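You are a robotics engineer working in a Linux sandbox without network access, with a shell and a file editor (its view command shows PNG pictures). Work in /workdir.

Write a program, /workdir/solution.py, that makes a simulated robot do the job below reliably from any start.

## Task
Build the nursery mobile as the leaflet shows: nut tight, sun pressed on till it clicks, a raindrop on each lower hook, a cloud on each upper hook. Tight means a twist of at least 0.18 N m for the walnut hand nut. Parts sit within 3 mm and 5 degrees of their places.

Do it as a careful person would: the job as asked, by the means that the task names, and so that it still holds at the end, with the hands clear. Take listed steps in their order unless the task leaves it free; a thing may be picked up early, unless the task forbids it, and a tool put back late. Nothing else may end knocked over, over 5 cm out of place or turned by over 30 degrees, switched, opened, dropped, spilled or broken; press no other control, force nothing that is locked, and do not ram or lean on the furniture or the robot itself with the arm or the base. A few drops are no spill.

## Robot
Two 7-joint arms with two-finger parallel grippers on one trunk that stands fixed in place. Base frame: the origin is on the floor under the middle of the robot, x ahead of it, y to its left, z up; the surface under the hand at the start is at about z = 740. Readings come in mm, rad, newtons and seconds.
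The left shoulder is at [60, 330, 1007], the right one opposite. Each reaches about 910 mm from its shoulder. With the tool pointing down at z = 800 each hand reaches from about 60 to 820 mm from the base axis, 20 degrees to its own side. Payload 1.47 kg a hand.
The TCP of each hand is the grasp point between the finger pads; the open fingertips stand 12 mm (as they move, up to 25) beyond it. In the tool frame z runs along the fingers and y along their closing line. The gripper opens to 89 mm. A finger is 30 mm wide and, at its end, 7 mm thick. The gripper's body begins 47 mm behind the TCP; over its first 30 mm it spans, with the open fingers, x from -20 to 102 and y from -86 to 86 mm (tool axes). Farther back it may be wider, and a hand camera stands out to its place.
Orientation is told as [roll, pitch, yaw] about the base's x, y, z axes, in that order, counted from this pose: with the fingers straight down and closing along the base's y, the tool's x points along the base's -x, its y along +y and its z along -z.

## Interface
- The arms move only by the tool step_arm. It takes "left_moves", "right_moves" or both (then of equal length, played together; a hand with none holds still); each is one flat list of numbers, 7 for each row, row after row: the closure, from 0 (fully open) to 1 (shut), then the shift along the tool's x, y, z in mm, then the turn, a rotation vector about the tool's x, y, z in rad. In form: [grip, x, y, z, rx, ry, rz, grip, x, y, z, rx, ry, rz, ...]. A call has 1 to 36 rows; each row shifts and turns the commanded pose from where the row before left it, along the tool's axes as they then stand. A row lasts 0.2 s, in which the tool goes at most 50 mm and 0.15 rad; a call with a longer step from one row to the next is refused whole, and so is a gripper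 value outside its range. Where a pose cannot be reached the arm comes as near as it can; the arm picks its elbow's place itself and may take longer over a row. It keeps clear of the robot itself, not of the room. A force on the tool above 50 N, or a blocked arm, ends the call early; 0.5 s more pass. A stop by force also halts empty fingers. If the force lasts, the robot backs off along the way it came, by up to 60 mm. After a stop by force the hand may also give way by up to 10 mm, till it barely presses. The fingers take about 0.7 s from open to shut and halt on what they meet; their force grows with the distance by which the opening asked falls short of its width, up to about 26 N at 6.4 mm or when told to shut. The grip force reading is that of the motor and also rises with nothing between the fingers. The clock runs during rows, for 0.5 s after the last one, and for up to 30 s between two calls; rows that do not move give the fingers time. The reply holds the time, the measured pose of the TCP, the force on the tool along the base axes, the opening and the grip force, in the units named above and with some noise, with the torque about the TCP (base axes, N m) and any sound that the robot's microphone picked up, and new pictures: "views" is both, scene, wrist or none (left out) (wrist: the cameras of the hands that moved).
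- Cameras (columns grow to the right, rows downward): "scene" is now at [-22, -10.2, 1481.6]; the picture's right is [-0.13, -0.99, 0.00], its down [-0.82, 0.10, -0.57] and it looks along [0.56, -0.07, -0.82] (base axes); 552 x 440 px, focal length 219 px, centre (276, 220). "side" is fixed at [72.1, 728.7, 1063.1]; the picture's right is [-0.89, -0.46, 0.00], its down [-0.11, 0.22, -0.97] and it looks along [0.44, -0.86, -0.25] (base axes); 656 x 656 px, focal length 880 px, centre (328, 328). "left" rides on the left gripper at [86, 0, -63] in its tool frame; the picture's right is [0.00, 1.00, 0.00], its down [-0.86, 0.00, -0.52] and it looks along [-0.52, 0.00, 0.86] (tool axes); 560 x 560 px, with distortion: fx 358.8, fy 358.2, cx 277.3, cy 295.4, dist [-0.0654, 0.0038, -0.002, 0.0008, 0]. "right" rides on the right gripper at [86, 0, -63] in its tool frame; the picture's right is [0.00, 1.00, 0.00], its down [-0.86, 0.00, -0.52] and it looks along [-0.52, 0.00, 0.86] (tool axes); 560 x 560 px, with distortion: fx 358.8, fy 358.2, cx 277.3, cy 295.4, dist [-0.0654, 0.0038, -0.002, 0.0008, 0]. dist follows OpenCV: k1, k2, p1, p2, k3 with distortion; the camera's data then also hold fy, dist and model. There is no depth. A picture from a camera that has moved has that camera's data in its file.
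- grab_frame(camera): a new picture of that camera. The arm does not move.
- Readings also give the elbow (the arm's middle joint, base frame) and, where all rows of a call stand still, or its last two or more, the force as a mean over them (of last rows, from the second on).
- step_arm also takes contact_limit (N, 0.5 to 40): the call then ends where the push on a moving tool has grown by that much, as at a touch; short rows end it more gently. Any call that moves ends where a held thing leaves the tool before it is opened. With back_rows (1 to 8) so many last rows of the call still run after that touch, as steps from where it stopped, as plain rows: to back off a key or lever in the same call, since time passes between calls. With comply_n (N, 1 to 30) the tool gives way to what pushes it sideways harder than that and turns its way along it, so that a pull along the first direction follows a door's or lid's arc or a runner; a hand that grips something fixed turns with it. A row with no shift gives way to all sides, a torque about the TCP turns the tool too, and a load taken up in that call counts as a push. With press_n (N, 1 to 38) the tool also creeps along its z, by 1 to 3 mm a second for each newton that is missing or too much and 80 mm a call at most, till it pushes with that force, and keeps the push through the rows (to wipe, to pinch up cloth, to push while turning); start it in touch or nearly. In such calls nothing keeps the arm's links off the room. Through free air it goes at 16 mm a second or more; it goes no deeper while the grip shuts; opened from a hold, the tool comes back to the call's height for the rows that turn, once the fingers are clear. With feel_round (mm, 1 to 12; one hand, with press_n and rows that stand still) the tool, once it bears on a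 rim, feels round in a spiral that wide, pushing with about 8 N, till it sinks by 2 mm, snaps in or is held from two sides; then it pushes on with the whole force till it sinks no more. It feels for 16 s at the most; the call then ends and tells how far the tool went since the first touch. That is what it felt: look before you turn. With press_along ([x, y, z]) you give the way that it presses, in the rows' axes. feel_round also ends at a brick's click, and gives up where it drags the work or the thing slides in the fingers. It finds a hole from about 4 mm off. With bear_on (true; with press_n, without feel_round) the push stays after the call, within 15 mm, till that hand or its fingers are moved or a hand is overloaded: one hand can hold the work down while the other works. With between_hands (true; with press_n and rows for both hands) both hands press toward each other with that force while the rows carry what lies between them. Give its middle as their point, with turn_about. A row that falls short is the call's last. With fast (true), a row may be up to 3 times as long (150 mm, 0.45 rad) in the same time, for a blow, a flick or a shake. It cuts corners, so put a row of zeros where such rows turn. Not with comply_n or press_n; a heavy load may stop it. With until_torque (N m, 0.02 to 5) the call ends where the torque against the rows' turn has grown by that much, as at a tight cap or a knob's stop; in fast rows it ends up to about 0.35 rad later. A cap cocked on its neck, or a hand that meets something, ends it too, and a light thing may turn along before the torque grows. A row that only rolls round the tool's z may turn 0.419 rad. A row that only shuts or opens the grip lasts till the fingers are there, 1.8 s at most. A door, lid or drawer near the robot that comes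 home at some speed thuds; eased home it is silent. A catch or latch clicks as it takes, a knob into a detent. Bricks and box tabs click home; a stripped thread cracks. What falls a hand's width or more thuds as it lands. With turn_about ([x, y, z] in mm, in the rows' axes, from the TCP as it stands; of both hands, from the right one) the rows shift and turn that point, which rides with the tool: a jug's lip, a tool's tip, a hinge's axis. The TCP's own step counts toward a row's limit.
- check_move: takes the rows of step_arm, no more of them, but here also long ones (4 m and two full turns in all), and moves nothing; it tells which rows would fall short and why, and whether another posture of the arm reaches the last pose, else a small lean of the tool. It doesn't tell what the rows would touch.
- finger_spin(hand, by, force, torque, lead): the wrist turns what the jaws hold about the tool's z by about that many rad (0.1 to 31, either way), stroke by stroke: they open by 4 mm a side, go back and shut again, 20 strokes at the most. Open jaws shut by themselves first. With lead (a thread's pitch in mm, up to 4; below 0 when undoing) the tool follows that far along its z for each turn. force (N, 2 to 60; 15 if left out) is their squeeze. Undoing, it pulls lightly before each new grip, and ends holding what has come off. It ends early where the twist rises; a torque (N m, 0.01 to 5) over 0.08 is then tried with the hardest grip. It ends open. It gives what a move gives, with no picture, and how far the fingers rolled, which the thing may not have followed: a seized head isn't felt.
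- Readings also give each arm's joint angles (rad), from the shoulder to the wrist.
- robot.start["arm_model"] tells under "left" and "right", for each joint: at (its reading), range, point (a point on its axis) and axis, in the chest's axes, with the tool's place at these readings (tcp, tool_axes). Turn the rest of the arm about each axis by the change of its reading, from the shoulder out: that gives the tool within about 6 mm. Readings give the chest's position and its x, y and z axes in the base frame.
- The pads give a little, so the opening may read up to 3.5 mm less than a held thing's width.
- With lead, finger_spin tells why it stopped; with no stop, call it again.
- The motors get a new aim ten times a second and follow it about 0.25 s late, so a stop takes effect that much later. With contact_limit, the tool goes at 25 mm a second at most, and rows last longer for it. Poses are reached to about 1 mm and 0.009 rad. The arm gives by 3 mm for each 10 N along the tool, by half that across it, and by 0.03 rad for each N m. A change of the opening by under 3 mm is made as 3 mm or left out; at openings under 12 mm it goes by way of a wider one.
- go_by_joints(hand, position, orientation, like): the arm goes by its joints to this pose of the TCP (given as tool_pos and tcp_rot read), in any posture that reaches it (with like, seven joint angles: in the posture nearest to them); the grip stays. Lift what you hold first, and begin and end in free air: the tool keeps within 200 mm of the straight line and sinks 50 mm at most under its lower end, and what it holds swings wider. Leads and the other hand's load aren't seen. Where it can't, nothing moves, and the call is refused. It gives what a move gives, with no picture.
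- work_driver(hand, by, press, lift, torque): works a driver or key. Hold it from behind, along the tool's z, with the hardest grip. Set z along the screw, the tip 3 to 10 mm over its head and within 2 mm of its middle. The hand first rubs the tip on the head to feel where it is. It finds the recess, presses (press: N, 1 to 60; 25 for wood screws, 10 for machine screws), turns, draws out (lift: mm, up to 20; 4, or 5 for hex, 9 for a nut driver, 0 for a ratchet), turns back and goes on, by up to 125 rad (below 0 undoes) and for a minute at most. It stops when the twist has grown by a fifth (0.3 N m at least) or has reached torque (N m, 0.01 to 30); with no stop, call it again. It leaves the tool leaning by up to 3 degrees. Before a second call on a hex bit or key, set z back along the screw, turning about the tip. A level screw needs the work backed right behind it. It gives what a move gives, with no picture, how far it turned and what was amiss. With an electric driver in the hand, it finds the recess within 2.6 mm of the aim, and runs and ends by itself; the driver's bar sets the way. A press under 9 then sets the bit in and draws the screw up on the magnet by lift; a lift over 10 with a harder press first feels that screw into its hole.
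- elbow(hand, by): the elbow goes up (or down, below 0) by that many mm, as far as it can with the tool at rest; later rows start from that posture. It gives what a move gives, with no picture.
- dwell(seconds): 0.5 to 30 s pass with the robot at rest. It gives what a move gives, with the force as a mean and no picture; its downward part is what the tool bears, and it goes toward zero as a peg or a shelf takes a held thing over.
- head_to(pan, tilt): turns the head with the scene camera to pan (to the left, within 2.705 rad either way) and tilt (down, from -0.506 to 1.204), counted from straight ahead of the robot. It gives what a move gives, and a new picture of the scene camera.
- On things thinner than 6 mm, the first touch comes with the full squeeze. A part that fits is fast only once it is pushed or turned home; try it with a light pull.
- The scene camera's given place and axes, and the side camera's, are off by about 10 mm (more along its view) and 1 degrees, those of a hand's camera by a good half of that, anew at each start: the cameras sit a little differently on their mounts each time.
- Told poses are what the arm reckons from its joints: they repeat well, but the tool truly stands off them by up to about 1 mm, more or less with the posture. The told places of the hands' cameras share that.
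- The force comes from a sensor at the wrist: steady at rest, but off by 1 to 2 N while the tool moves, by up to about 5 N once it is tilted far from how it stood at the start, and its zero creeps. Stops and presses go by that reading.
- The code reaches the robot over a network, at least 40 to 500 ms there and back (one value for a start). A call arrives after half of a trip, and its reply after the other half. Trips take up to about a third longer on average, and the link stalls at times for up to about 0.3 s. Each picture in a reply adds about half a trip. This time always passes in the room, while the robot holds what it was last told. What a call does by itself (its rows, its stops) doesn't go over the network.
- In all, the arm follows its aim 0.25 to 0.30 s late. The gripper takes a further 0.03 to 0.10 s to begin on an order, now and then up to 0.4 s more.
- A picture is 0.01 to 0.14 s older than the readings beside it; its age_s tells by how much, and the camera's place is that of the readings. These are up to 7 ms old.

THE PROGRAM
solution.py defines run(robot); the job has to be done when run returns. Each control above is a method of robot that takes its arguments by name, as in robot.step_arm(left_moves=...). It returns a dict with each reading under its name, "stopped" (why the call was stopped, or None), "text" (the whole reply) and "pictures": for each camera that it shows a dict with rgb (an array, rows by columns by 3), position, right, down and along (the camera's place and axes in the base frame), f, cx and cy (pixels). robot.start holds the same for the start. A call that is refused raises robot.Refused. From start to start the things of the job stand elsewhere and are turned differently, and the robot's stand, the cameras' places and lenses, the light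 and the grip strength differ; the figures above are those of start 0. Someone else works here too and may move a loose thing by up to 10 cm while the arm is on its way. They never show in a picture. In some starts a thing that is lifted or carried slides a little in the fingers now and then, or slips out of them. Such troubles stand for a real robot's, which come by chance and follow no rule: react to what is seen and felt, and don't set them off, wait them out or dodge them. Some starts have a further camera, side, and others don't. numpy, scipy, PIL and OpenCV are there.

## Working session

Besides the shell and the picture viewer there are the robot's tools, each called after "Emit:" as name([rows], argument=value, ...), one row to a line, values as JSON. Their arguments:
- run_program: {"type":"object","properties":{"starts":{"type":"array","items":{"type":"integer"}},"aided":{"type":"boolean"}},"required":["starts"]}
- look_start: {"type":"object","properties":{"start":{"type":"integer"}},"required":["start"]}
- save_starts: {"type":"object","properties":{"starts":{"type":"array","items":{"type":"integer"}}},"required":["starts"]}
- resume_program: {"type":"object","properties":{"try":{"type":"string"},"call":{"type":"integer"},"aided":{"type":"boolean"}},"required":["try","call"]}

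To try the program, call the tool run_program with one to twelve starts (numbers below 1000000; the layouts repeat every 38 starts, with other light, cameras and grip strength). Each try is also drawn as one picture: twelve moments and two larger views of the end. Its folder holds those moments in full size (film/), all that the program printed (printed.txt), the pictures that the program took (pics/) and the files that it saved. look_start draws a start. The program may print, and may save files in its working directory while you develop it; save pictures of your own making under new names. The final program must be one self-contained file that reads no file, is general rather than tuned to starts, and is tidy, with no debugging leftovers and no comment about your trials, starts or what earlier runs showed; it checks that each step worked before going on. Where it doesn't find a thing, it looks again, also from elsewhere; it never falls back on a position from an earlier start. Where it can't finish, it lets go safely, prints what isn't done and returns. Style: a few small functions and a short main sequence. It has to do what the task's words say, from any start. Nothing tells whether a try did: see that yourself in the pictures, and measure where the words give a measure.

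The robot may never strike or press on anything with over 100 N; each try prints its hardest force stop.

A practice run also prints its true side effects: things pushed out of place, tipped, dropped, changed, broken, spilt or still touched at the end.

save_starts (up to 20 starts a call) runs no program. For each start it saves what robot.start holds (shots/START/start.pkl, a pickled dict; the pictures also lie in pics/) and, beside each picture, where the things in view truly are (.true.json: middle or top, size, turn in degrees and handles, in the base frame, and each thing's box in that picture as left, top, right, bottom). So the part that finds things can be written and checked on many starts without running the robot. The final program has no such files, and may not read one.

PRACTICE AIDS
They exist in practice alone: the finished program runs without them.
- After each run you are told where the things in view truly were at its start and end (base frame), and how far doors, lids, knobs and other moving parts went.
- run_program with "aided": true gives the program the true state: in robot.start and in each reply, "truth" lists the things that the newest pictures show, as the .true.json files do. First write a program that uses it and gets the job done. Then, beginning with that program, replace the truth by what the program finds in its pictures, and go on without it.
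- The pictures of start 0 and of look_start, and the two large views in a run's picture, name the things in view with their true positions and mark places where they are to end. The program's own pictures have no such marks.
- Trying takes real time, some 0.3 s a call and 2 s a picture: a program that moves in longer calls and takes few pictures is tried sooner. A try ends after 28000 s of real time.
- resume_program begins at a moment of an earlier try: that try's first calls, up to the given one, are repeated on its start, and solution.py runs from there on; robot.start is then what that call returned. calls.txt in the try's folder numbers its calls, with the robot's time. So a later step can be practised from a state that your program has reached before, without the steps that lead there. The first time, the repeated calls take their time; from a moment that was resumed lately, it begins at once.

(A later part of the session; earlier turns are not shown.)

Emit:
run_program(starts=[114,116,118,120,122,124,126,128,130,133,134,136], aided=false)

```text
start 114: the program ran to its end; ended at 1831 s after 946 calls; force stops 0; side effects: none; picture: runs/045_start114/film.png
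truly, at the start (base frame, mm): mobile post middle [578.0, 99.0, 852.0], turned -91.0 degrees; teal felt ring middle [566.0, 240.0, 752.0], turned -91.0 degrees; large hook cross middle [385.0, 184.0, 756.0], turned -91.0 degrees; white spacer sleeve middle [340.0, 24.0, 769.0], turned 79.0 degrees; small hook cross middle [530.0, -210.0, 756.0], turned -91.0 degrees; red spacer ring middle [282.0, 45.0, 752.0], turned -136.0 degrees; blue felt raindrop middle [348.0, -89.0, 779.0], turned 128.0 degrees; white felt cloud middle [356.0, -166.0, 774.0], turned -91.0 degrees; blue felt raindrop middle [468.0, -357.0, 750.0], turned 177.0 degrees; white felt cloud middle [380.0, -257.0, 774.0], turned -91.0 degrees; blue felt raindrop middle [445.0, -245.0, 779.0], turned -19.0 degrees; white felt cloud middle [329.0, -21.0, 774.0], turned -9.0 degrees; blue felt raindrop middle [341.0, -345.0, 772.0], turned 81.0 degrees; white felt cloud middle [478.0, -104.0, 774.0], turned 171.0 degrees; walnut hand nut middle [405.0, -108.0, 754.0], turned 173.0 degrees; yellow felt sun middle [587.0, -121.0, 762.0], turned -91.0 degrees
truly, at the end (base frame, mm): mobile post middle [460.0, -10.0, 854.0], turned -2.0 degrees; teal felt ring middle [460.0, -10.0, 776.0], turned 171.0 degrees; large hook cross middle [461.0, -11.0, 858.0], turned -93.0 degrees; white spacer sleeve middle [461.0, -10.0, 885.0], turned 108.0 degrees; small hook cross middle [461.0, -11.0, 915.0], turned 177.0 degrees; red spacer ring middle [461.0, -10.0, 926.0], turned -115.0 degrees; blue felt raindrop middle [457.0, -90.0, 825.0], turned 177.0 degrees; white felt cloud middle [500.0, -54.0, 887.0], turned -138.0 degrees; blue felt raindrop middle [465.0, 69.0, 825.0], turned -3.0 degrees;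 white felt cloud middle [418.0, -50.0, 887.0], turned -48.0 degrees; blue felt raindrop middle [540.0, -15.0, 825.0], turned -93.0 degrees; white felt cloud middle [504.0, 29.0, 887.0], turned -48.0 degrees; blue felt raindrop middle [381.0, -6.0, 825.0], turned 87.0 degrees; white felt cloud middle [422.0, 32.0, 887.0], turned 46.0 degrees; walnut hand nut middle [460.0, -10.0, 938.0], turned -165.0 degrees; yellow felt sun middle [460.0, -10.0, 964.0], turned 141.0 degrees
stack: the post does not go in
stack: the teal ring is not in the hand
hang: the cloud is not in the hand

start 116: the program ran to its end; ended at 1380 s after 557 calls; force stops 0; side effects: none; picture: runs/045_start116/film.png
truly, at the start (base frame, mm): mobile post middle [578.0, 99.0, 852.0], turned -91.0 degrees; teal felt ring middle [566.0, 240.0, 752.0], turned -91.0 degrees; large hook cross middle [385.0, 184.0, 756.0], turned -91.0 degrees; white spacer sleeve middle [512.0, 171.0, 769.0], turned -3.0 degrees; small hook cross middle [530.0, -210.0, 756.0], turned -91.0 degrees; red spacer ring middle [342.0, -12.0, 752.0], turned 25.0 degrees; blue felt raindrop middle [356.0, -102.0, 779.0], turned -124.0 degrees; white felt cloud middle [427.0, -217.0, 774.0], turned -18.0 degrees; blue felt raindrop middle [324.0, -334.0, 772.0], turned 127.0 degrees; white felt cloud middle [299.0, -120.0, 774.0], turned -79.0 degrees; blue felt raindrop middle [424.0, -111.0, 779.0], turned 155.0 degrees; white felt cloud middle [468.0, -292.0, 774.0], turned 173.0 degrees; blue felt raindrop middle [338.0, -221.0, 779.0], turned 170.0 degrees; white felt cloud middle [385.0, -319.0, 771.0], turned -61.0 degrees; walnut hand nut middle [351.0, 48.0, 754.0], turned -169.0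 degrees; yellow felt sun middle [587.0, -121.0, 762.0], turned -91.0 degrees
truly, at the end (base frame, mm): mobile post middle [461.0, -9.0, 854.0], turned -92.0 degrees; teal felt ring middle [461.0, -9.0, 776.0], turned 43.0 degrees; large hook cross middle [460.0, -8.0, 858.0], turned -92.0 degrees; white spacer sleeve middle [461.0, -8.0, 885.0], turned -27.0 degrees; small hook cross middle [461.0, -8.0, 915.0], turned 177.0 degrees; red spacer ring middle [461.0, -9.0, 926.0], turned 22.0 degrees; blue felt raindrop middle [464.0, 71.0, 825.0], turned 178.0 degrees; white felt cloud middle [504.0, 31.0, 887.0], turned -48.0 degrees; blue felt raindrop middle [380.0, -5.0, 825.0], turned 88.0 degrees; white felt cloud middle [421.0, 35.0, 887.0], turned 42.0 degrees; blue felt raindrop middle [457.0, -88.0, 825.0], turned -2.0 degrees; white felt cloud middle [418.0, -48.0, 887.0], turned 132.0 degrees; blue felt raindrop middle [540.0, -12.0, 825.0], turned 87.0 degrees; white felt cloud middle [500.0, -52.0, 887.0], turned 43.0 degrees; walnut hand nut middle [461.0, -9.0, 938.0], turned 121.0 degrees; yellow felt sun middle [461.0, -9.0, 964.0], turned 143.0 degrees
hang: the cloud is not in the hand

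start 118: the program ran to its end; ended at 1091 s after 510 calls; force stops 0; side effects: none; picture: runs/045_start118/film.png
truly, at the start (base frame, mm): mobile post middle [578.0, 99.0, 852.0], turned -91.0 degrees; teal felt ring middle [566.0, 240.0, 752.0], turned -91.0 degrees; large hook cross middle [385.0, 184.0, 756.0], turned -91.0 degrees; white spacer sleeve middle [642.0, 231.0, 769.0], turned -113.0 degrees; small hook cross middle [530.0, -210.0, 756.0], turned -91.0 degrees; red spacer ring middle [288.0, -44.0, 752.0], turned -100.0 degrees; blue felt raindrop middle [444.0, -135.0, 779.0], turned 21.0 degrees; white felt cloud middle [344.0, -75.0, 774.0], turned -122.0 degrees; blue felt raindrop middle [360.0, -344.0, 772.0], turned -171.0 degrees; white felt cloud middle [376.0, -211.0, 774.0], turned 93.0 degrees; blue felt raindrop middle [277.0, -164.0, 779.0], turned -56.0 degrees; white felt cloud middle [304.0, -344.0, 767.0], turned -147.0 degrees; blue felt raindrop middle [394.0, -118.0, 779.0], turned 101.0 degrees; white felt cloud middle [285.0, -250.0, 774.0], turned -132.0 degrees; walnut hand nut middle [463.0, -315.0, 752.0], turned 38.0 degrees; yellow felt sun middle [587.0, -121.0, 762.0], turned -91.0 degrees
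truly, at the end (base frame, mm): mobile post middle [460.0, -9.0, 854.0], turned -93.0 degrees; teal felt ring middle [460.0, -9.0, 776.0], turned 87.0 degrees; large hook cross middle [461.0, -9.0, 858.0], turned -93.0 degrees; white spacer sleeve middle [460.0, -9.0, 885.0], turned -72.0 degrees; small hook cross middle [460.0, -9.0, 915.0], turned 176.0 degrees; red spacer ring middle [460.0, -9.0, 926.0], turned -127.0 degrees; blue felt raindrop middle [456.0, -89.0, 825.0], turned -3.0 degrees; white felt cloud middle [422.0, 35.0, 887.0], turned -139.0 degrees; blue felt raindrop middle [381.0, -5.0, 825.0], turned 87.0 degrees; white felt cloud middle [504.0, 29.0, 887.0], turned 131.0 degrees; blue felt raindrop middle [540.0, -13.0, 825.0], turned -93.0 degrees; white felt cloud middle [417.0, -47.0, 887.0], turned 131.0 degrees; blue felt raindrop middle [465.0, 71.0, 825.0], turned 177.0 degrees; white felt cloud middle [499.0, -53.0, 887.0], turned 42.0 degrees; walnut hand nut middle [460.0, -9.0, 938.0], turned 103.0 degrees; yellow felt sun middle [460.0, -9.0, 964.0], turned -110.0 degrees
stack: the sun is not where it was

start 120: the program ran to its end; ended at 1182 s after 545 calls; force stops 0; side effects: none; picture: runs/045_start120/film.png
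truly, at the start (base frame, mm): mobile post middle [528.0, 149.0, 852.0], turned -91.0 degrees; teal felt ring middle [516.0, 290.0, 752.0], turned -91.0 degrees; large hook cross middle [335.0, 234.0, 756.0], turned -91.0 degrees; white spacer sleeve middle [514.0, 215.0, 769.0], turned -91.0 degrees; small hook cross middle [480.0, -160.0, 756.0], turned -91.0 degrees; red spacer ring middle [308.0, 54.0, 752.0], turned -114.0 degrees; blue felt raindrop middle [233.0, -116.0, 779.0], turned -9.0 degrees; white felt cloud middle [359.0, -202.0, 774.0], turned -117.0 degrees; blue felt raindrop middle [304.0, -9.0, 779.0], turned 88.0 degrees; white felt cloud middle [307.0, -85.0, 774.0], turned -56.0 degrees; blue felt raindrop middle [373.0, -57.0, 779.0], turned 152.0 degrees; white felt cloud middle [243.0, 84.0, 774.0], turned -155.0 degrees; blue felt raindrop middle [450.0, -250.0, 779.0], turned 18.0 degrees; white felt cloud middle [295.0, -294.0, 767.0], turned -176.0 degrees; walnut hand nut middle [245.0, 36.0, 754.0], turned -91.0 degrees; yellow felt sun middle [537.0, -71.0, 762.0], turned -91.0 degrees
truly, at the end (base frame, mm): mobile post middle [411.0, 41.0, 854.0], turned -92.0 degrees; teal felt ring middle [411.0, 41.0, 776.0], turned -138.0 degrees; large hook cross middle [411.0, 41.0, 858.0], turned 178.0 degrees; white spacer sleeve middle [410.0, 42.0, 885.0], turned -94.0 degrees; small hook cross middle [411.0, 42.0, 915.0], turned -92.0 degrees; red spacer ring middle [410.0, 41.0, 926.0], turned -160.0 degrees; blue felt raindrop middle [414.0, 121.0, 825.0], turned -2.0 degrees; white felt cloud middle [368.0, 3.0, 887.0], turned -47.0 degrees; blue felt raindrop middle [490.0, 38.0, 825.0], turned -92.0 degrees; white felt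 cloud middle [453.0, 82.0, 887.0], turned -47.0 degrees; blue felt raindrop middle [408.0, -38.0, 825.0], turned -2.0 degrees; white felt cloud middle [371.0, 85.0, 887.0], turned -137.0 degrees; blue felt raindrop middle [331.0, 44.0, 825.0], turned -92.0 degrees; white felt cloud middle [450.0, -1.0, 887.0], turned 43.0 degrees; walnut hand nut middle [411.0, 41.0, 938.0], turned -112.0 degrees; yellow felt sun middle [411.0, 41.0, 964.0], turned 140.0 degrees
stack: the large cross is not where it was

start 122: the program ran to its end; ended at 1479 s after 569 calls; force stops 0; side effects: none; picture: runs/045_start122/film.png
truly, at the start (base frame, mm): mobile post middle [628.0, 99.0, 852.0], turned -91.0 degrees; teal felt ring middle [616.0, 240.0, 752.0], turned -91.0 degrees; large hook cross middle [435.0, 184.0, 756.0], turned -91.0 degrees; white spacer sleeve middle [707.0, 227.0, 769.0], turned -176.0 degrees; small hook cross middle [580.0, -210.0, 756.0], turned -91.0 degrees; red spacer ring middle [402.0, -31.0, 752.0], turned -170.0 degrees; blue felt raindrop middle [393.0, -255.0, 779.0], turned 85.0 degrees; white felt cloud middle [468.0, -105.0, 774.0], turned 17.0 degrees; blue felt raindrop middle [400.0, -342.0, 772.0], turned 89.0 degrees; white felt cloud middle [486.0, -264.0, 774.0], turned -63.0 degrees; blue felt raindrop middle [374.0, -180.0, 779.0], turned 147.0 degrees; white felt cloud middle [468.0, -167.0, 774.0], turned -91.0 degrees; blue felt raindrop middle [338.0, -353.0, 748.0], turned 172.0 degrees; white felt cloud middle [471.0, -342.0, 767.0], turned 132.0 degrees; walnut hand nut middle [361.0, -113.0, 754.0], turned 111.0 degrees; yellow felt sun middle [624.0, -101.0, 762.0], turned 50.0 degrees
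truly, at the end (base frame, mm): mobile post middle [511.0, -9.0, 854.0], turned -92.0 degrees; teal felt ring middle [511.0, -10.0, 776.0], turned 87.0 degrees; large hook cross middle [511.0, -9.0, 858.0], turned -92.0 degrees; white spacer sleeve middle [510.0, -9.0, 885.0], turned -132.0 degrees; small hook cross middle [511.0, -9.0, 915.0], turned 178.0 degrees; red spacer ring middle [511.0, -9.0, 926.0], turned -172.0 degrees; blue felt raindrop middle [514.0, 70.0, 825.0], turned -2.0 degrees; white felt cloud middle [471.0, 34.0, 887.0], turned 43.0 degrees; blue felt raindrop middle [431.0, -7.0, 825.0], turned 88.0 degrees; white felt cloud middle [550.0, -52.0, 887.0], turned 43.0 degrees; blue felt raindrop middle [508.0, -89.0, 825.0], turned 178.0 degrees; white felt cloud middle [553.0, 30.0, 887.0], turned -45.0 degrees; blue felt raindrop middle [591.0, -12.0, 825.0], turned 89.0 degrees; white felt cloud middle [468.0, -49.0, 887.0], turned 133.0 degrees; walnut hand nut middle [511.0, -9.0, 938.0], turned 41.0 degrees; yellow felt sun middle [511.0, -9.0, 964.0], turned 1.0 degrees
hang: the raindrop is not where it was

start 124: the program ran to its end; ended at 1167 s after 489 calls; force stops 0; side effects: none; picture: runs/045_start124/film.png
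truly, at the start (base frame, mm): mobile post middle [578.0, 199.0, 852.0], turned -91.0 degrees; teal felt ring middle [566.0, 340.0, 752.0], turned -91.0 degrees; large hook cross middle [385.0, 284.0, 756.0], turned -91.0 degrees; white spacer sleeve middle [529.0, 272.0, 769.0], turned 64.0 degrees; small hook cross middle [530.0, -110.0, 756.0], turned -91.0 degrees; red spacer ring middle [281.0, -145.0, 752.0], turned -82.0 degrees; blue felt raindrop middle [284.0, -256.0, 748.0], turned -172.0 degrees; white felt cloud middle [347.0, 1.0, 774.0], turned -53.0 degrees; blue felt raindrop middle [280.0, -14.0, 779.0], turned -172.0 degrees; white felt cloud middle [455.0, -241.0, 767.0], turned 147.0 degrees; blue felt raindrop middle [438.0, -40.0, 779.0], turned 9.0 degrees; white felt cloud middle [525.0, -205.0, 774.0], turned -5.0 degrees; blue felt raindrop middle [325.0, -88.0, 779.0], turned -23.0 degrees; white felt cloud middle [370.0, -242.0, 767.0], turned 40.0 degrees; walnut hand nut middle [345.0, 103.0, 754.0], turned -135.0 degrees; yellow felt sun middle [587.0, -21.0, 762.0], turned -91.0 degrees
truly, at the end (base frame, mm): mobile post middle [461.0, 92.0, 854.0], turned -92.0 degrees; teal felt ring middle [460.0, 91.0, 776.0], turned 87.0 degrees; large hook cross middle [460.0, 91.0, 858.0], turned -93.0 degrees; white spacer sleeve middle [460.0, 92.0, 885.0], turned 43.0 degrees; small hook cross middle [460.0, 92.0, 915.0], turned -93.0 degrees; red spacer ring middle [460.0, 92.0, 926.0], turned -87.0 degrees; blue felt raindrop middle [464.0, 171.0, 825.0], turned -3.0 degrees; white felt cloud middle [421.0, 135.0, 887.0], turned -138.0 degrees; blue felt raindrop middle [381.0, 95.0, 825.0], turned -93.0 degrees; white felt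 cloud middle [503.0, 131.0, 887.0], turned 133.0 degrees; blue felt raindrop middle [457.0, 11.0, 825.0], turned 177.0 degrees; white felt cloud middle [499.0, 49.0, 887.0], turned 42.0 degrees; blue felt raindrop middle [540.0, 88.0, 825.0], turned -93.0 degrees; white felt cloud middle [417.0, 53.0, 887.0], turned 133.0 degrees; walnut hand nut middle [461.0, 92.0, 938.0], turned -137.0 degrees; yellow felt sun middle [461.0, 92.0, 964.0], turned 141.0 degrees

start 126: the program ran to its end; ended at 1323 s after 614 calls; force stops 0; side effects: none; picture: runs/045_start126/film.png
truly, at the start (base frame, mm): mobile post middle [578.0, 199.0, 852.0], turned -91.0 degrees; teal felt ring middle [566.0, 339.0, 752.0], turned -91.0 degrees; large hook cross middle [385.0, 284.0, 756.0], turned -91.0 degrees; white spacer sleeve middle [342.0, 157.0, 769.0], turned -117.0 degrees; small hook cross middle [530.0, -110.0, 756.0], turned -91.0 degrees; red spacer ring middle [442.0, -8.0, 752.0], turned 40.0 degrees; blue felt raindrop middle [293.0, 146.0, 779.0], turned -150.0 degrees; white felt cloud middle [369.0, -79.0, 774.0], turned 3.0 degrees; blue felt raindrop middle [344.0, 6.0, 779.0], turned -55.0 degrees; white felt cloud middle [443.0, -250.0, 748.0], turned 16.0 degrees; blue felt raindrop middle [513.0, -239.0, 772.0], turned -2.0 degrees; white felt cloud middle [353.0, 65.0, 774.0], turned 30.0 degrees; blue felt raindrop middle [349.0, -235.0, 772.0], turned 27.0 degrees; white felt cloud middle [413.0, -129.0, 774.0], turned -137.0 degrees; walnut hand nut middle [300.0, -44.0, 754.0], turned 21.0 degrees; yellow felt sun middle [573.0, 116.0, 762.0], turned 65.0 degrees
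truly, at the end (base frame, mm): mobile post middle [460.0, 91.0, 854.0], turned -91.0 degrees; teal felt ring middle [461.0, 92.0, 776.0], turned 86.0 degrees; large hook cross middle [460.0, 92.0, 858.0], turned -92.0 degrees; white spacer sleeve middle [460.0, 91.0, 885.0], turned 129.0 degrees; small hook cross middle [460.0, 92.0, 915.0], turned -92.0 degrees; red spacer ring middle [460.0, 91.0, 926.0], turned 89.0 degrees; blue felt raindrop middle [462.0, 171.0, 825.0], turned 178.0 degrees; white felt cloud middle [502.0, 131.0, 887.0], turned -46.0 degrees; blue felt raindrop middle [458.0, 12.0, 825.0], turned 179.0 degrees; white felt cloud middle [421.0, 133.0, 887.0], turned -137.0 degrees; blue felt raindrop middle [381.0, 94.0, 825.0], turned -92.0 degrees; white felt cloud middle [418.0, 52.0, 887.0], turned 133.0 degrees; blue felt raindrop middle [540.0, 89.0, 825.0], turned -92.0 degrees; white felt cloud middle [500.0, 49.0, 887.0], turned -137.0 degrees; walnut hand nut middle [460.0, 91.0, 938.0], turned 43.0 degrees; yellow felt sun middle [460.0, 91.0, 964.0], turned 144.0 degrees
make_room: the sun is not where it was
hang: the cloud is not in the hand

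start 128: the program ran to its end; ended at 1402 s after 532 calls; force stops 0; side effects: none; picture: runs/045_start128/film.png
truly, at the start (base frame, mm): mobile post middle [578.0, 199.0, 852.0], turned -91.0 degrees; teal felt ring middle [566.0, 340.0, 752.0], turned -91.0 degrees; large hook cross middle [385.0, 284.0, 756.0], turned -91.0 degrees; white spacer sleeve middle [564.0, 265.0, 769.0], turned -91.0 degrees; small hook cross middle [530.0, -110.0, 756.0], turned -91.0 degrees; red spacer ring middle [296.0, 151.0, 752.0], turned -91.0 degrees; blue felt raindrop middle [455.0, -198.0, 779.0], turned -90.0 degrees; white felt cloud middle [416.0, -109.0, 774.0], turned -67.0 degrees; blue felt raindrop middle [343.0, 135.0, 779.0], turned 65.0 degrees; white felt cloud middle [410.0, -245.0, 767.0], turned -18.0 degrees; blue felt raindrop middle [289.0, -157.0, 779.0], turned -75.0 degrees; white felt cloud middle [288.0, -50.0, 774.0], turned -27.0 degrees; blue felt raindrop middle [342.0, -135.0, 779.0], turned 117.0 degrees; white felt cloud middle [523.0, -251.0, 748.0], turned -18.0 degrees; walnut hand nut middle [323.0, 57.0, 754.0], turned 105.0 degrees; yellow felt sun middle [587.0, -21.0, 762.0], turned -91.0 degrees
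truly, at the end (base frame, mm): mobile post middle [460.0, 91.0, 854.0], turned -91.0 degrees; teal felt ring middle [460.0, 91.0, 776.0], turned -137.0 degrees; large hook cross middle [460.0, 91.0, 858.0], turned -91.0 degrees; white spacer sleeve middle [461.0, 91.0, 885.0], turned -71.0 degrees; small hook cross middle [461.0, 91.0, 915.0], turned -92.0 degrees; red spacer ring middle [461.0, 91.0, 926.0], turned -47.0 degrees; blue felt raindrop middle [381.0, 93.0, 825.0], turned -91.0 degrees; white felt cloud middle [503.0, 131.0, 887.0], turned -47.0 degrees; blue felt raindrop middle [462.0, 171.0, 825.0], turned -1.0 degrees; white felt cloud middle [418.0, 51.0, 887.0], turned 133.0 degrees; blue felt raindrop middle [459.0, 11.0, 825.0], turned -2.0 degrees; white felt cloud middle [421.0, 133.0, 887.0], turned 43.0 degrees; blue felt raindrop middle [540.0, 89.0, 825.0], turned 89.0 degrees; white felt cloud middle [501.0, 49.0, 887.0], turned 43.0 degrees; walnut hand nut middle [460.0, 91.0, 938.0], turned -6.0 degrees; yellow felt sun middle [460.0, 91.0, 964.0], turned 139.0 degrees

start 130: the program ran to its end; ended at 1160 s after 541 calls; force stops 0; side effects: none; picture: runs/045_start130/film.png
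truly, at the start (base frame, mm): mobile post middle [578.0, 199.0, 852.0], turned -91.0 degrees; teal felt ring middle [566.0, 339.0, 752.0], turned -91.0 degrees; large hook cross middle [385.0, 284.0, 756.0], turned -91.0 degrees; white spacer sleeve middle [543.0, 260.0, 769.0], turned 132.0 degrees; small hook cross middle [530.0, -110.0, 756.0], turned -91.0 degrees; red spacer ring middle [453.0, -19.0, 752.0], turned -141.0 degrees; blue felt raindrop middle [326.0, 124.0, 779.0], turned -96.0 degrees; white felt cloud middle [409.0, -197.0, 774.0], turned 78.0 degrees; blue felt raindrop middle [292.0, -47.0, 779.0], turned -91.0 degrees; white felt cloud middle [360.0, 34.0, 774.0], turned -117.0 degrees; blue felt raindrop middle [513.0, -259.0, 751.0], turned 7.0 degrees; white felt cloud middle [331.0, -139.0, 774.0], turned 105.0 degrees; blue felt raindrop middle [333.0, -33.0, 779.0], turned -170.0 degrees; white felt cloud middle [294.0, -242.0, 767.0], turned -127.0 degrees; walnut hand nut middle [417.0, -69.0, 754.0], turned 94.0 degrees; yellow felt sun middle [587.0, -21.0, 762.0], turned -91.0 degrees
truly, at the end (base frame, mm): mobile post middle [461.0, 91.0, 854.0], turned -92.0 degrees; teal felt ring middle [461.0, 91.0, 776.0], turned -137.0 degrees; large hook cross middle [461.0, 91.0, 858.0], turned -93.0 degrees; white spacer sleeve middle [460.0, 91.0, 885.0], turned 106.0 degrees; small hook cross middle [460.0, 91.0, 915.0], turned -93.0 degrees; red spacer ring middle [460.0, 92.0, 926.0], turned -138.0 degrees; blue felt raindrop middle [457.0, 12.0, 825.0], turned 177.0 degrees; white felt cloud middle [504.0, 131.0, 887.0], turned 132.0 degrees; blue felt raindrop middle [464.0, 171.0, 825.0], turned 178.0 degrees; white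 felt cloud middle [417.0, 52.0, 887.0], turned -48.0 degrees; blue felt raindrop middle [540.0, 88.0, 825.0], turned -92.0 degrees; white felt cloud middle [422.0, 134.0, 887.0], turned -138.0 degrees; blue felt raindrop middle [381.0, 95.0, 825.0], turned -92.0 degrees; white felt cloud middle [500.0, 48.0, 887.0], turned 42.0 degrees; walnut hand nut middle [461.0, 91.0, 938.0], turned 94.0 degrees; yellow felt sun middle [461.0, 91.0, 964.0], turned 141.0 degrees
make_room: the fingers missed the red ring

start 133: the program ran to its end; ended at 1212 s after 542 calls; force stops 0; side effects: none; picture: runs/045_start133/film.png
truly, at the start (base frame, mm): mobile post middle [628.0, 149.0, 852.0], turned -91.0 degrees; teal felt ring middle [616.0, 290.0, 752.0], turned -91.0 degrees; large hook cross middle [415.0, 328.0, 756.0], turned 178.0 degrees; white spacer sleeve middle [553.0, 265.0, 769.0], turned -77.0 degrees; small hook cross middle [580.0, -160.0, 756.0], turned -91.0 degrees; red spacer ring middle [595.0, 212.0, 752.0], turned -55.0 degrees; blue felt raindrop middle [359.0, 12.0, 779.0], turned -130.0 degrees; white felt cloud middle [549.0, -58.0, 774.0], turned -27.0 degrees; blue felt raindrop middle [410.0, -144.0, 779.0], turned -174.0 degrees; white felt cloud middle [373.0, -275.0, 770.0], turned -136.0 degrees; blue felt raindrop middle [357.0, -130.0, 779.0], turned -144.0 degrees; white felt cloud middle [520.0, -296.0, 751.0], turned 140.0 degrees; blue felt raindrop middle [473.0, -122.0, 779.0], turned -123.0 degrees; white felt cloud middle [432.0, -300.0, 751.0], turned 154.0 degrees; walnut hand nut middle [395.0, 61.0, 754.0], turned 102.0 degrees; yellow felt sun middle [637.0, -71.0, 762.0], turned -91.0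 degrees
truly, at the end (base frame, mm): mobile post middle [510.0, 41.0, 854.0], turned -91.0 degrees; teal felt ring middle [510.0, 42.0, 776.0], turned -75.0 degrees; large hook cross middle [510.0, 41.0, 858.0], turned 89.0 degrees; white spacer sleeve middle [510.0, 41.0, 885.0], turned -89.0 degrees; small hook cross middle [510.0, 41.0, 915.0], turned 179.0 degrees; red spacer ring middle [510.0, 41.0, 926.0], turned -35.0 degrees; blue felt raindrop middle [508.0, -38.0, 825.0], turned -1.0 degrees; white felt cloud middle [551.0, 0.0, 887.0], turned -135.0 degrees; blue felt raindrop middle [430.0, 43.0, 825.0], turned 89.0 degrees; white felt cloud middle [552.0, 81.0, 887.0], turned -46.0 degrees; blue felt raindrop middle [511.0, 121.0, 825.0], turned 179.0 degrees; white felt cloud middle [470.0, 82.0, 887.0], turned -136.0 degrees; blue felt raindrop middle [590.0, 40.0, 825.0], turned -91.0 degrees; white felt cloud middle [468.0, 1.0, 887.0], turned 134.0 degrees; walnut hand nut middle [510.0, 41.0, 938.0], turned 151.0 degrees; yellow felt sun middle [510.0, 41.0, 964.0], turned 143.0 degrees

start 134: the program ran to its end; ended at 1671 s after 740 calls; force stops 0; side effects: none; picture: runs/045_start134/film.png
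truly, at the start (base frame, mm): mobile post middle [728.0, 149.0, 852.0], turned -91.0 degrees; teal felt ring middle [716.0, 290.0, 752.0], turned -91.0 degrees; large hook cross middle [535.0, 234.0, 756.0], turned -91.0 degrees; white spacer sleeve middle [671.0, 223.0, 769.0], turned -81.0 degrees; small hook cross middle [680.0, -160.0, 756.0], turned -91.0 degrees; red spacer ring middle [512.0, 85.0, 752.0], turned 152.0 degrees; blue felt raindrop middle [443.0, -39.0, 779.0], turned -91.0 degrees; white felt cloud middle [507.0, -16.0, 774.0], turned -76.0 degrees; blue felt raindrop middle [450.0, 101.0, 779.0], turned -83.0 degrees; white felt cloud middle [514.0, -178.0, 774.0], turned 174.0 degrees; blue felt raindrop middle [579.0, -113.0, 779.0], turned 103.0 degrees; white felt cloud middle [503.0, -128.0, 774.0], turned 28.0 degrees; blue felt raindrop middle [459.0, -300.0, 748.0], turned -11.0 degrees; white felt cloud middle [589.0, -228.0, 774.0], turned -52.0 degrees; walnut hand nut middle [441.0, -102.0, 754.0], turned -147.0 degrees; yellow felt sun middle [728.0, 51.0, 762.0], turned 96.0 degrees
truly, at the end (base frame, mm): mobile post middle [612.0, 43.0, 854.0], turned -92.0 degrees; teal felt ring middle [612.0, 43.0, 776.0], turned 87.0 degrees; large hook cross middle [612.0, 42.0, 858.0], turned -92.0 degrees; white spacer sleeve middle [611.0, 43.0, 885.0], turned -82.0 degrees; small hook cross middle [612.0, 43.0, 915.0], turned -92.0 degrees; red spacer ring middle [612.0, 43.0, 926.0], turned -78.0 degrees; blue felt raindrop middle [692.0, 39.0, 825.0], turned -92.0 degrees; white felt cloud middle [572.0, 85.0, 887.0], turned -137.0 degrees; blue felt raindrop middle [533.0, 46.0, 825.0], turned -92.0 degrees; white felt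 cloud middle [651.0, 0.0, 887.0], turned -137.0 degrees; blue felt raindrop middle [610.0, -38.0, 825.0], turned 177.0 degrees; white felt cloud middle [569.0, 4.0, 887.0], turned 133.0 degrees; blue felt raindrop middle [616.0, 122.0, 825.0], turned 178.0 degrees; white felt cloud middle [654.0, 82.0, 887.0], turned -48.0 degrees; walnut hand nut middle [612.0, 43.0, 938.0], turned -124.0 degrees; yellow felt sun middle [612.0, 43.0, 964.0], turned 127.0 degrees
hang: the raindrop did not stay in its place
hang: the cloud is not in the hand
hang: the cloud is not in the hand
hang: there is no room to straighten the cloud
hang: go_by_joints was refused: it found no way there; nothing moved

start 136: the program ran to its end; ended at 1141 s after 522 calls; force stops 0; side effects: none; picture: runs/045_start136/film.png
truly, at the start (base frame, mm): mobile post middle [578.0, 199.0, 852.0], turned -91.0 degrees; teal felt ring middle [539.0, 309.0, 752.0], turned -35.0 degrees; large hook cross middle [385.0, 284.0, 756.0], turned -91.0 degrees; white spacer sleeve middle [645.0, 326.0, 769.0], turned 36.0 degrees; small hook cross middle [530.0, -110.0, 756.0], turned -91.0 degrees; red spacer ring middle [328.0, 150.0, 752.0], turned 22.0 degrees; blue felt raindrop middle [349.0, 3.0, 779.0], turned 111.0 degrees; white felt cloud middle [498.0, -198.0, 774.0], turned -159.0 degrees; blue felt raindrop middle [290.0, -9.0, 779.0], turned 17.0 degrees; white felt cloud middle [430.0, -236.0, 767.0], turned 173.0 degrees; blue felt raindrop middle [345.0, -99.0, 779.0], turned -132.0 degrees; white felt cloud middle [363.0, -49.0, 774.0], turned 164.0 degrees; blue felt raindrop middle [275.0, -253.0, 748.0], turned 175.0 degrees; white felt cloud middle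 [396.0, -156.0, 774.0], turned 80.0 degrees; walnut hand nut middle [295.0, 86.0, 754.0], turned -91.0 degrees; yellow felt sun middle [587.0, -21.0, 762.0], turned -91.0 degrees
truly, at the end (base frame, mm): mobile post middle [460.0, 92.0, 854.0], turned -94.0 degrees; teal felt ring middle [460.0, 91.0, 776.0], turned 167.0 degrees; large hook cross middle [460.0, 92.0, 858.0], turned -94.0 degrees; white spacer sleeve middle [460.0, 93.0, 885.0], turned -5.0 degrees; small hook cross middle [460.0, 92.0, 915.0], turned -94.0 degrees; red spacer ring middle [460.0, 92.0, 926.0], turned -24.0 degrees; blue felt raindrop middle [455.0, 13.0, 825.0], turned 176.0 degrees; white felt cloud middle [498.0, 48.0, 887.0], turned -139.0 degrees; blue felt raindrop middle [539.0, 87.0, 825.0], turned 86.0 degrees; white felt cloud middle [416.0, 54.0, 887.0], turned -49.0 degrees; blue felt raindrop middle [380.0, 97.0, 825.0], turned -94.0 degrees; white felt cloud middle [421.0, 136.0, 887.0], turned -139.0 degrees; blue felt raindrop middle [465.0, 172.0, 825.0], turned -3.0 degrees; white felt cloud middle [504.0, 130.0, 887.0], turned 131.0 degrees; walnut hand nut middle [460.0, 92.0, 938.0], turned -3.0 degrees; yellow felt sun middle [460.0, 92.0, 964.0], turned 140.0 degrees
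hang: the cloud is not in the hand
```

View /workdir/runs/045_start134/film.png

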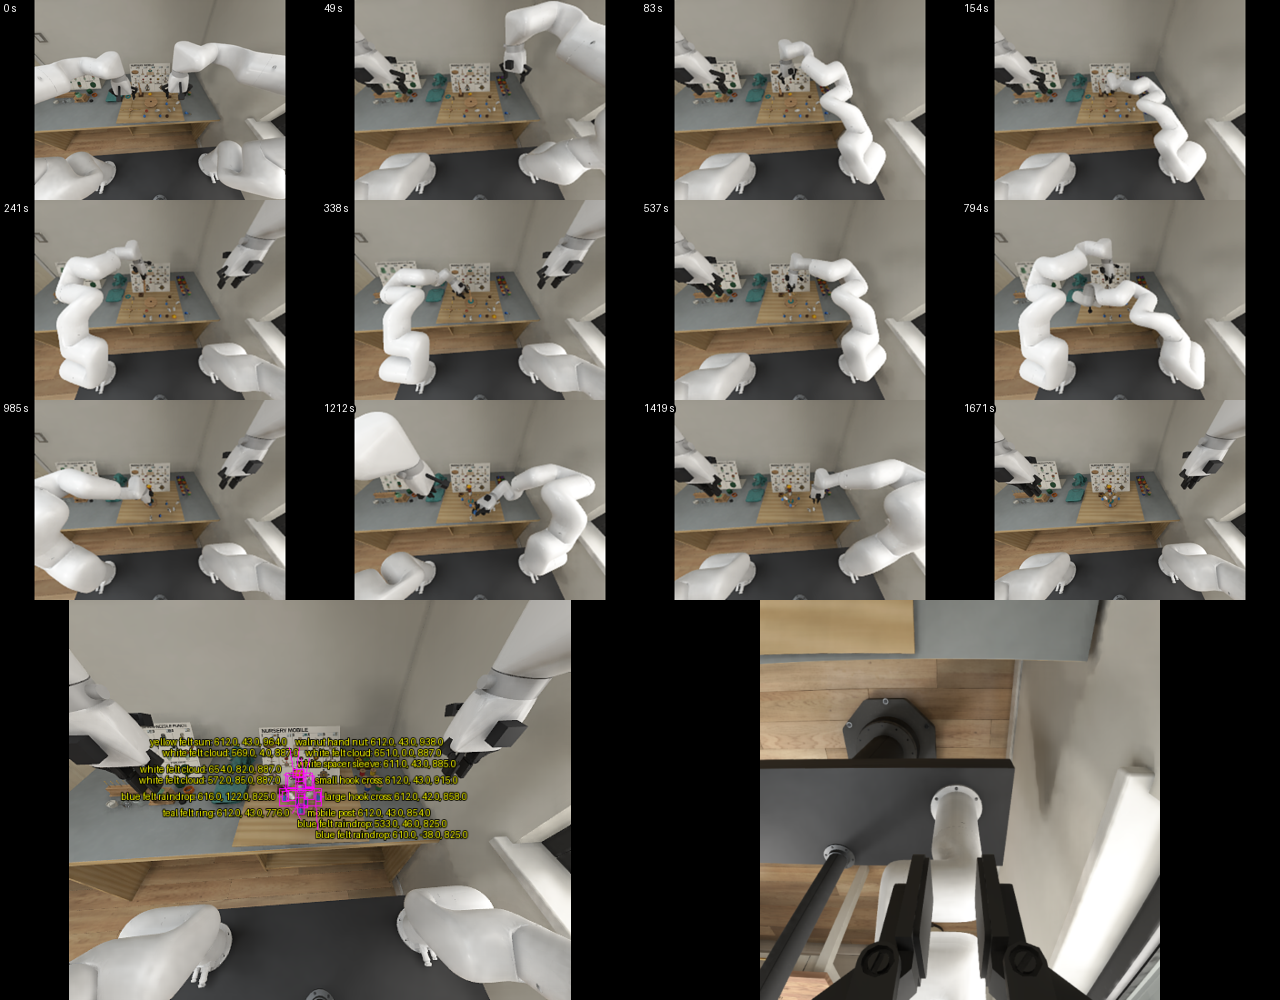

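```bash
cd /workdir
cp /tmp/final_045.py final_045.py; cat runs/045_start134/printed.txt; ls runs/045_start134/pics | grep png | wc -l; ls runs/045_start134/pics | grep png | tr '\n' ' ' | cut -c1-3000; grep -v "step_arm$\|go_by_joints$" runs/045_start134/calls.txt | cut -c1-170 | head -30
```

```text
hang: the raindrop did not stay in its place
hang: the cloud is not in the hand
hang: the cloud is not in the hand
hang: there is no room to straighten the cloud
hang: go_by_joints was refused: it found no way there; nothing moved
192
000_left.png 000_right.png 000_scene.png 000_side.png 012_left.png 015_left.png 017_left.png 020_left.png 028_right.png 030_right.png 033_right.png 035_right.png 042_left.png 046_left.png 050_left.png 056_right.png 060_right.png 064_right.png 067_right.png 069_right.png 072_right.png 074_right.png 080_left.png 082_left.png 084_left.png 087_left.png 093_right.png 096_right.png 101_right.png 112_right.png 118_left.png 123_left.png 132_left.png 136_left.png 138_left.png 144_left.png 149_left.png 152_left.png 159_left.png 162_left.png 165_left.png 168_left.png 173_left.png 179_left.png 182_left.png 196_left.png 201_left.png 205_left.png 207_left.png 213_left.png 217_left.png 219_left.png 225_left.png 229_left.png 231_left.png 237_left.png 240_left.png 242_left.png 249_left.png 253_right.png 257_right.png 263_right.png 267_right.png 269_right.png 275_right.png 279_right.png 281_right.png 286_right.png 293_right.png 295_right.png 301_right.png 306_left.png 308_left.png 313_left.png 318_left.png 320_left.png 325_left.png 340_left.png 342_left.png 360_left.png 362_left.png 366_left.png 370_left.png 372_left.png 377_left.png 389_right.png 391_right.png 395_right.png 402_left.png 403_right.png 406_left.png 408_left.png 416_left.png 420_left.png 427_left.png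 432_left.png 436_left.png 439_left.png 447_left.png 450_left.png 454_left.png 460_left.png 467_left.png 472_right.png 476_right.png 479_right.png 487_right.png 489_right.png 493_left.png 495_left.png 500_right.png 502_right.png 504_right.png 506_right.png 508_right.png 511_left.png 513_left.png 515_left.png 517_left.png 521_right.png 524_right.png 528_right.png 537_right.png 540_right.png 542_right.png 546_right.png 555_left.png 556_right.png 561_left.png 563_left.png 570_left.png 575_left.png 582_left.png 586_left.png 591_left.png 597_left.png 604_left.png 607_left.png 611_left.png 616_left.png 619_left.png 622_right.png 626_right.png 628_right.png 630_right.png 632_right.png 636_left.png 638_left.png 640_left.png 642_left.png 646_left.png 650_left.png 654_left.png 661_left.png 665_right.png 670_right.png 674_right.png 678_left.png 681_right.png 683_right.png 685_right.png 687_right.png 689_right.png 692_left.png 694_left.png 696_left.png 698_left.png 702_left.png 707_left.png 711_left.png 718_left.png 722_right.png 726_right.png 729_right.png 736_right.png 739_left.png 742_right.png 746_right.png 749_right.png 753_right.png 767_right.png 769_right.png 771_right.png 773_right.png 777_left.png 779_left.png 781_left.png 783_left.png 787_right.png 791_right.png 795_right.png 802_right.png 
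298 692.9 s finger_spin
299 752.1 s finger_spin
300 784.9 s finger_spin
```

```bash
cd /workdir; cat > t33.py <<'E'
import sys,cv2,numpy as np
run=sys.argv[1]; ims=[]
for n in sys.argv[2:]:
    import glob
    f=glob.glob('runs/%s/pics/%03d_*.png'%(run,int(n)))[0]; im=cv2.resize(cv2.imread(f),(400,400),interpolation=cv2.INTER_AREA); cv2.putText(im,n,(3,14),0,.5,(0,0,255),1); ims.append(im)
while len(ims)%4: ims.append(ims[0]*0)
cv2.imwrite('/tmp/a.png',np.vstack([np.hstack(ims[i:i+4]) for i in range(0,len(ims),4)]))
E
python t33.py 045_start134 472 476 479 487 489 493 521 537; ls runs/045_start114/pics | grep png | tr '\n' ' ' | sed 's/.png//g; s/_left/L/g; s/_right/R/g' | cut -c1-700
```

```text
000L 000R 000_scene 000_side 012L 015L 017L 020L 028R 030R 032R 035R 042L 046L 050L 056R 060R 064R 067R 069R 072R 075R 080L 082L 085L 087L 093R 098R 1000R 1004R 1011R 109R 113R 118R 130R 137L 139L 145L 149L 151L 468R 470R 472R 475R 478L 480L 482L 484L 489L 491L 496L 504R 505L 512R 514R 522R 526R 528R 534R 539L 542L 544L 549L 556L 558L 561L 565R 567R 569R 571R 574R 577L 579L 581L 583L 586L 589L 591L 595L 600L 603L 615L 619L 622L 625L 630L 634L 636L 641L 645L 647L 653L 658L 660L 666L 671R 674R 679R 683R 685R 690R 695L 697L 703L 706L 708L 713L 718R 720R 725R 729R 732R 737R 751R 753R 767R 770R 774R 778R 780R 786R 795R 797R 801R 808L 809R 812L 814L 821L 825L 832L 837R 841R 845R 852R 856R 860R 864
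```

View /tmp/a.png

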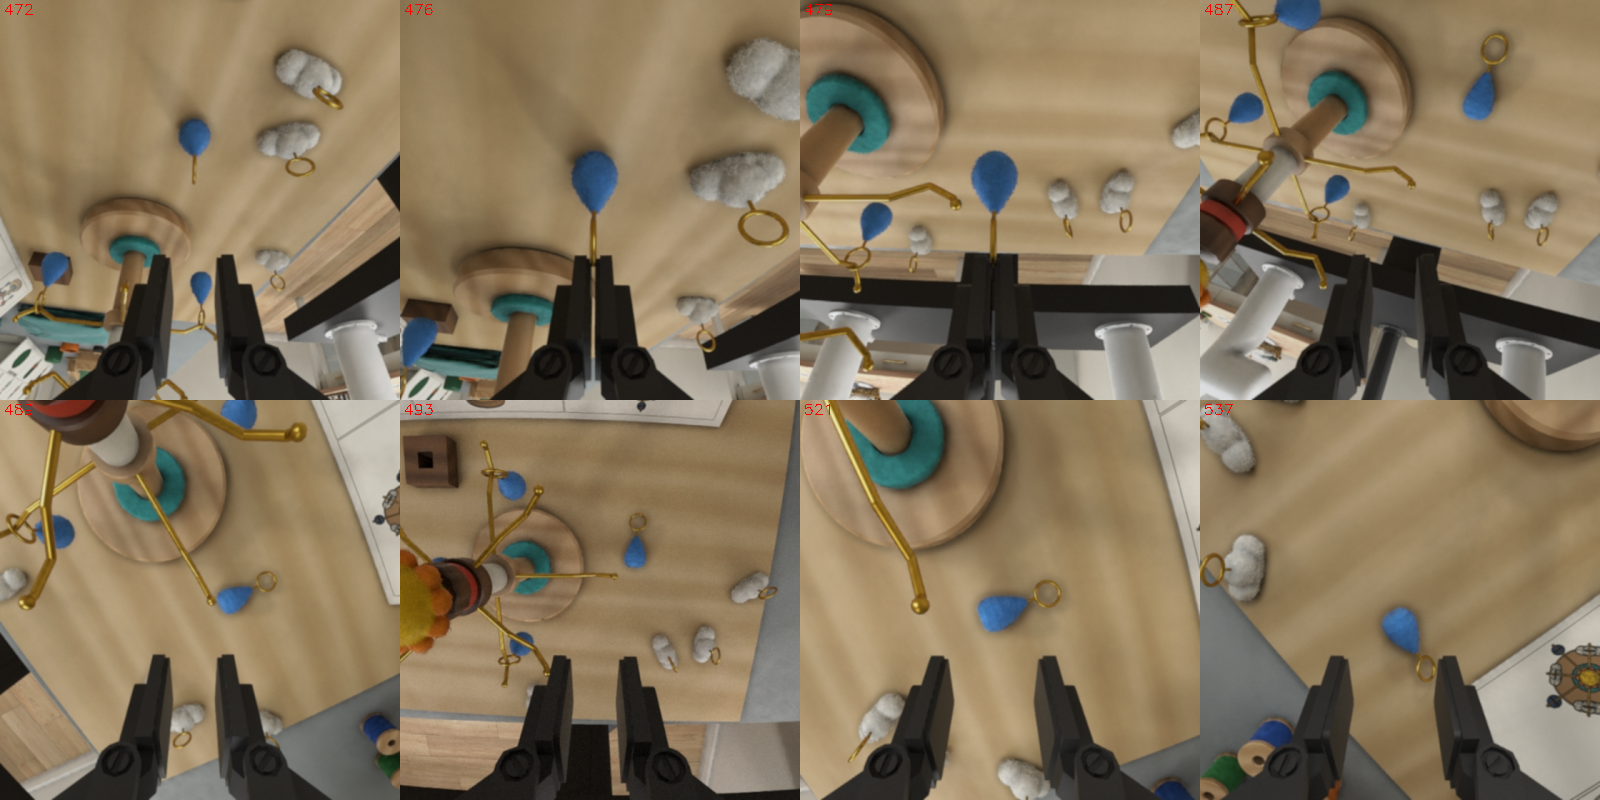

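```bash
cd /workdir; python t33.py 045_start114 137 139 145 149 151 468 489 491 496 504 505 514; sed -n '150,175p;455,468p' runs/045_start114/calls.txt | cut -c1-150
```

```text
150 283.6 s step_arm
151 285.5 s step_arm
152 286.4 s step_arm
153 287.4 s step_arm
154 289.2 s step_arm
155 290.1 s step_arm
156 291.1 s step_arm
157 292.9 s step_arm
158 293.9 s step_arm
159 295.1 s step_arm
160 296.9 s step_arm
161 297.9 s step_arm
162 298.8 s step_arm
163 300.6 s step_arm
164 301.6 s step_arm
165 302.5 s step_arm
166 304.3 s step_arm
167 305.3 s step_arm
168 306.2 s step_arm
169 308.1 s step_arm
170 309.0 s step_arm
171 310.0 s step_arm
172 311.8 s step_arm
173 312.7 s step_arm
174 313.7 s step_arm
175 315.5 s step_arm
455 716.3 s step_arm
456 717.4 s step_arm
457 719.7 s step_arm
458 722.2 s go_by_joints
459 724.6 s go_by_joints
460 727.1 s go_by_joints
461 729.5 s go_by_joints
462 731.3 s step_arm
463 733.8 s go_by_joints
464 734.8 s step_arm
465 738.4 s step_arm
466 740.5 s step_arm
467 742.2 s step_arm
468 743.3 s step_arm
```

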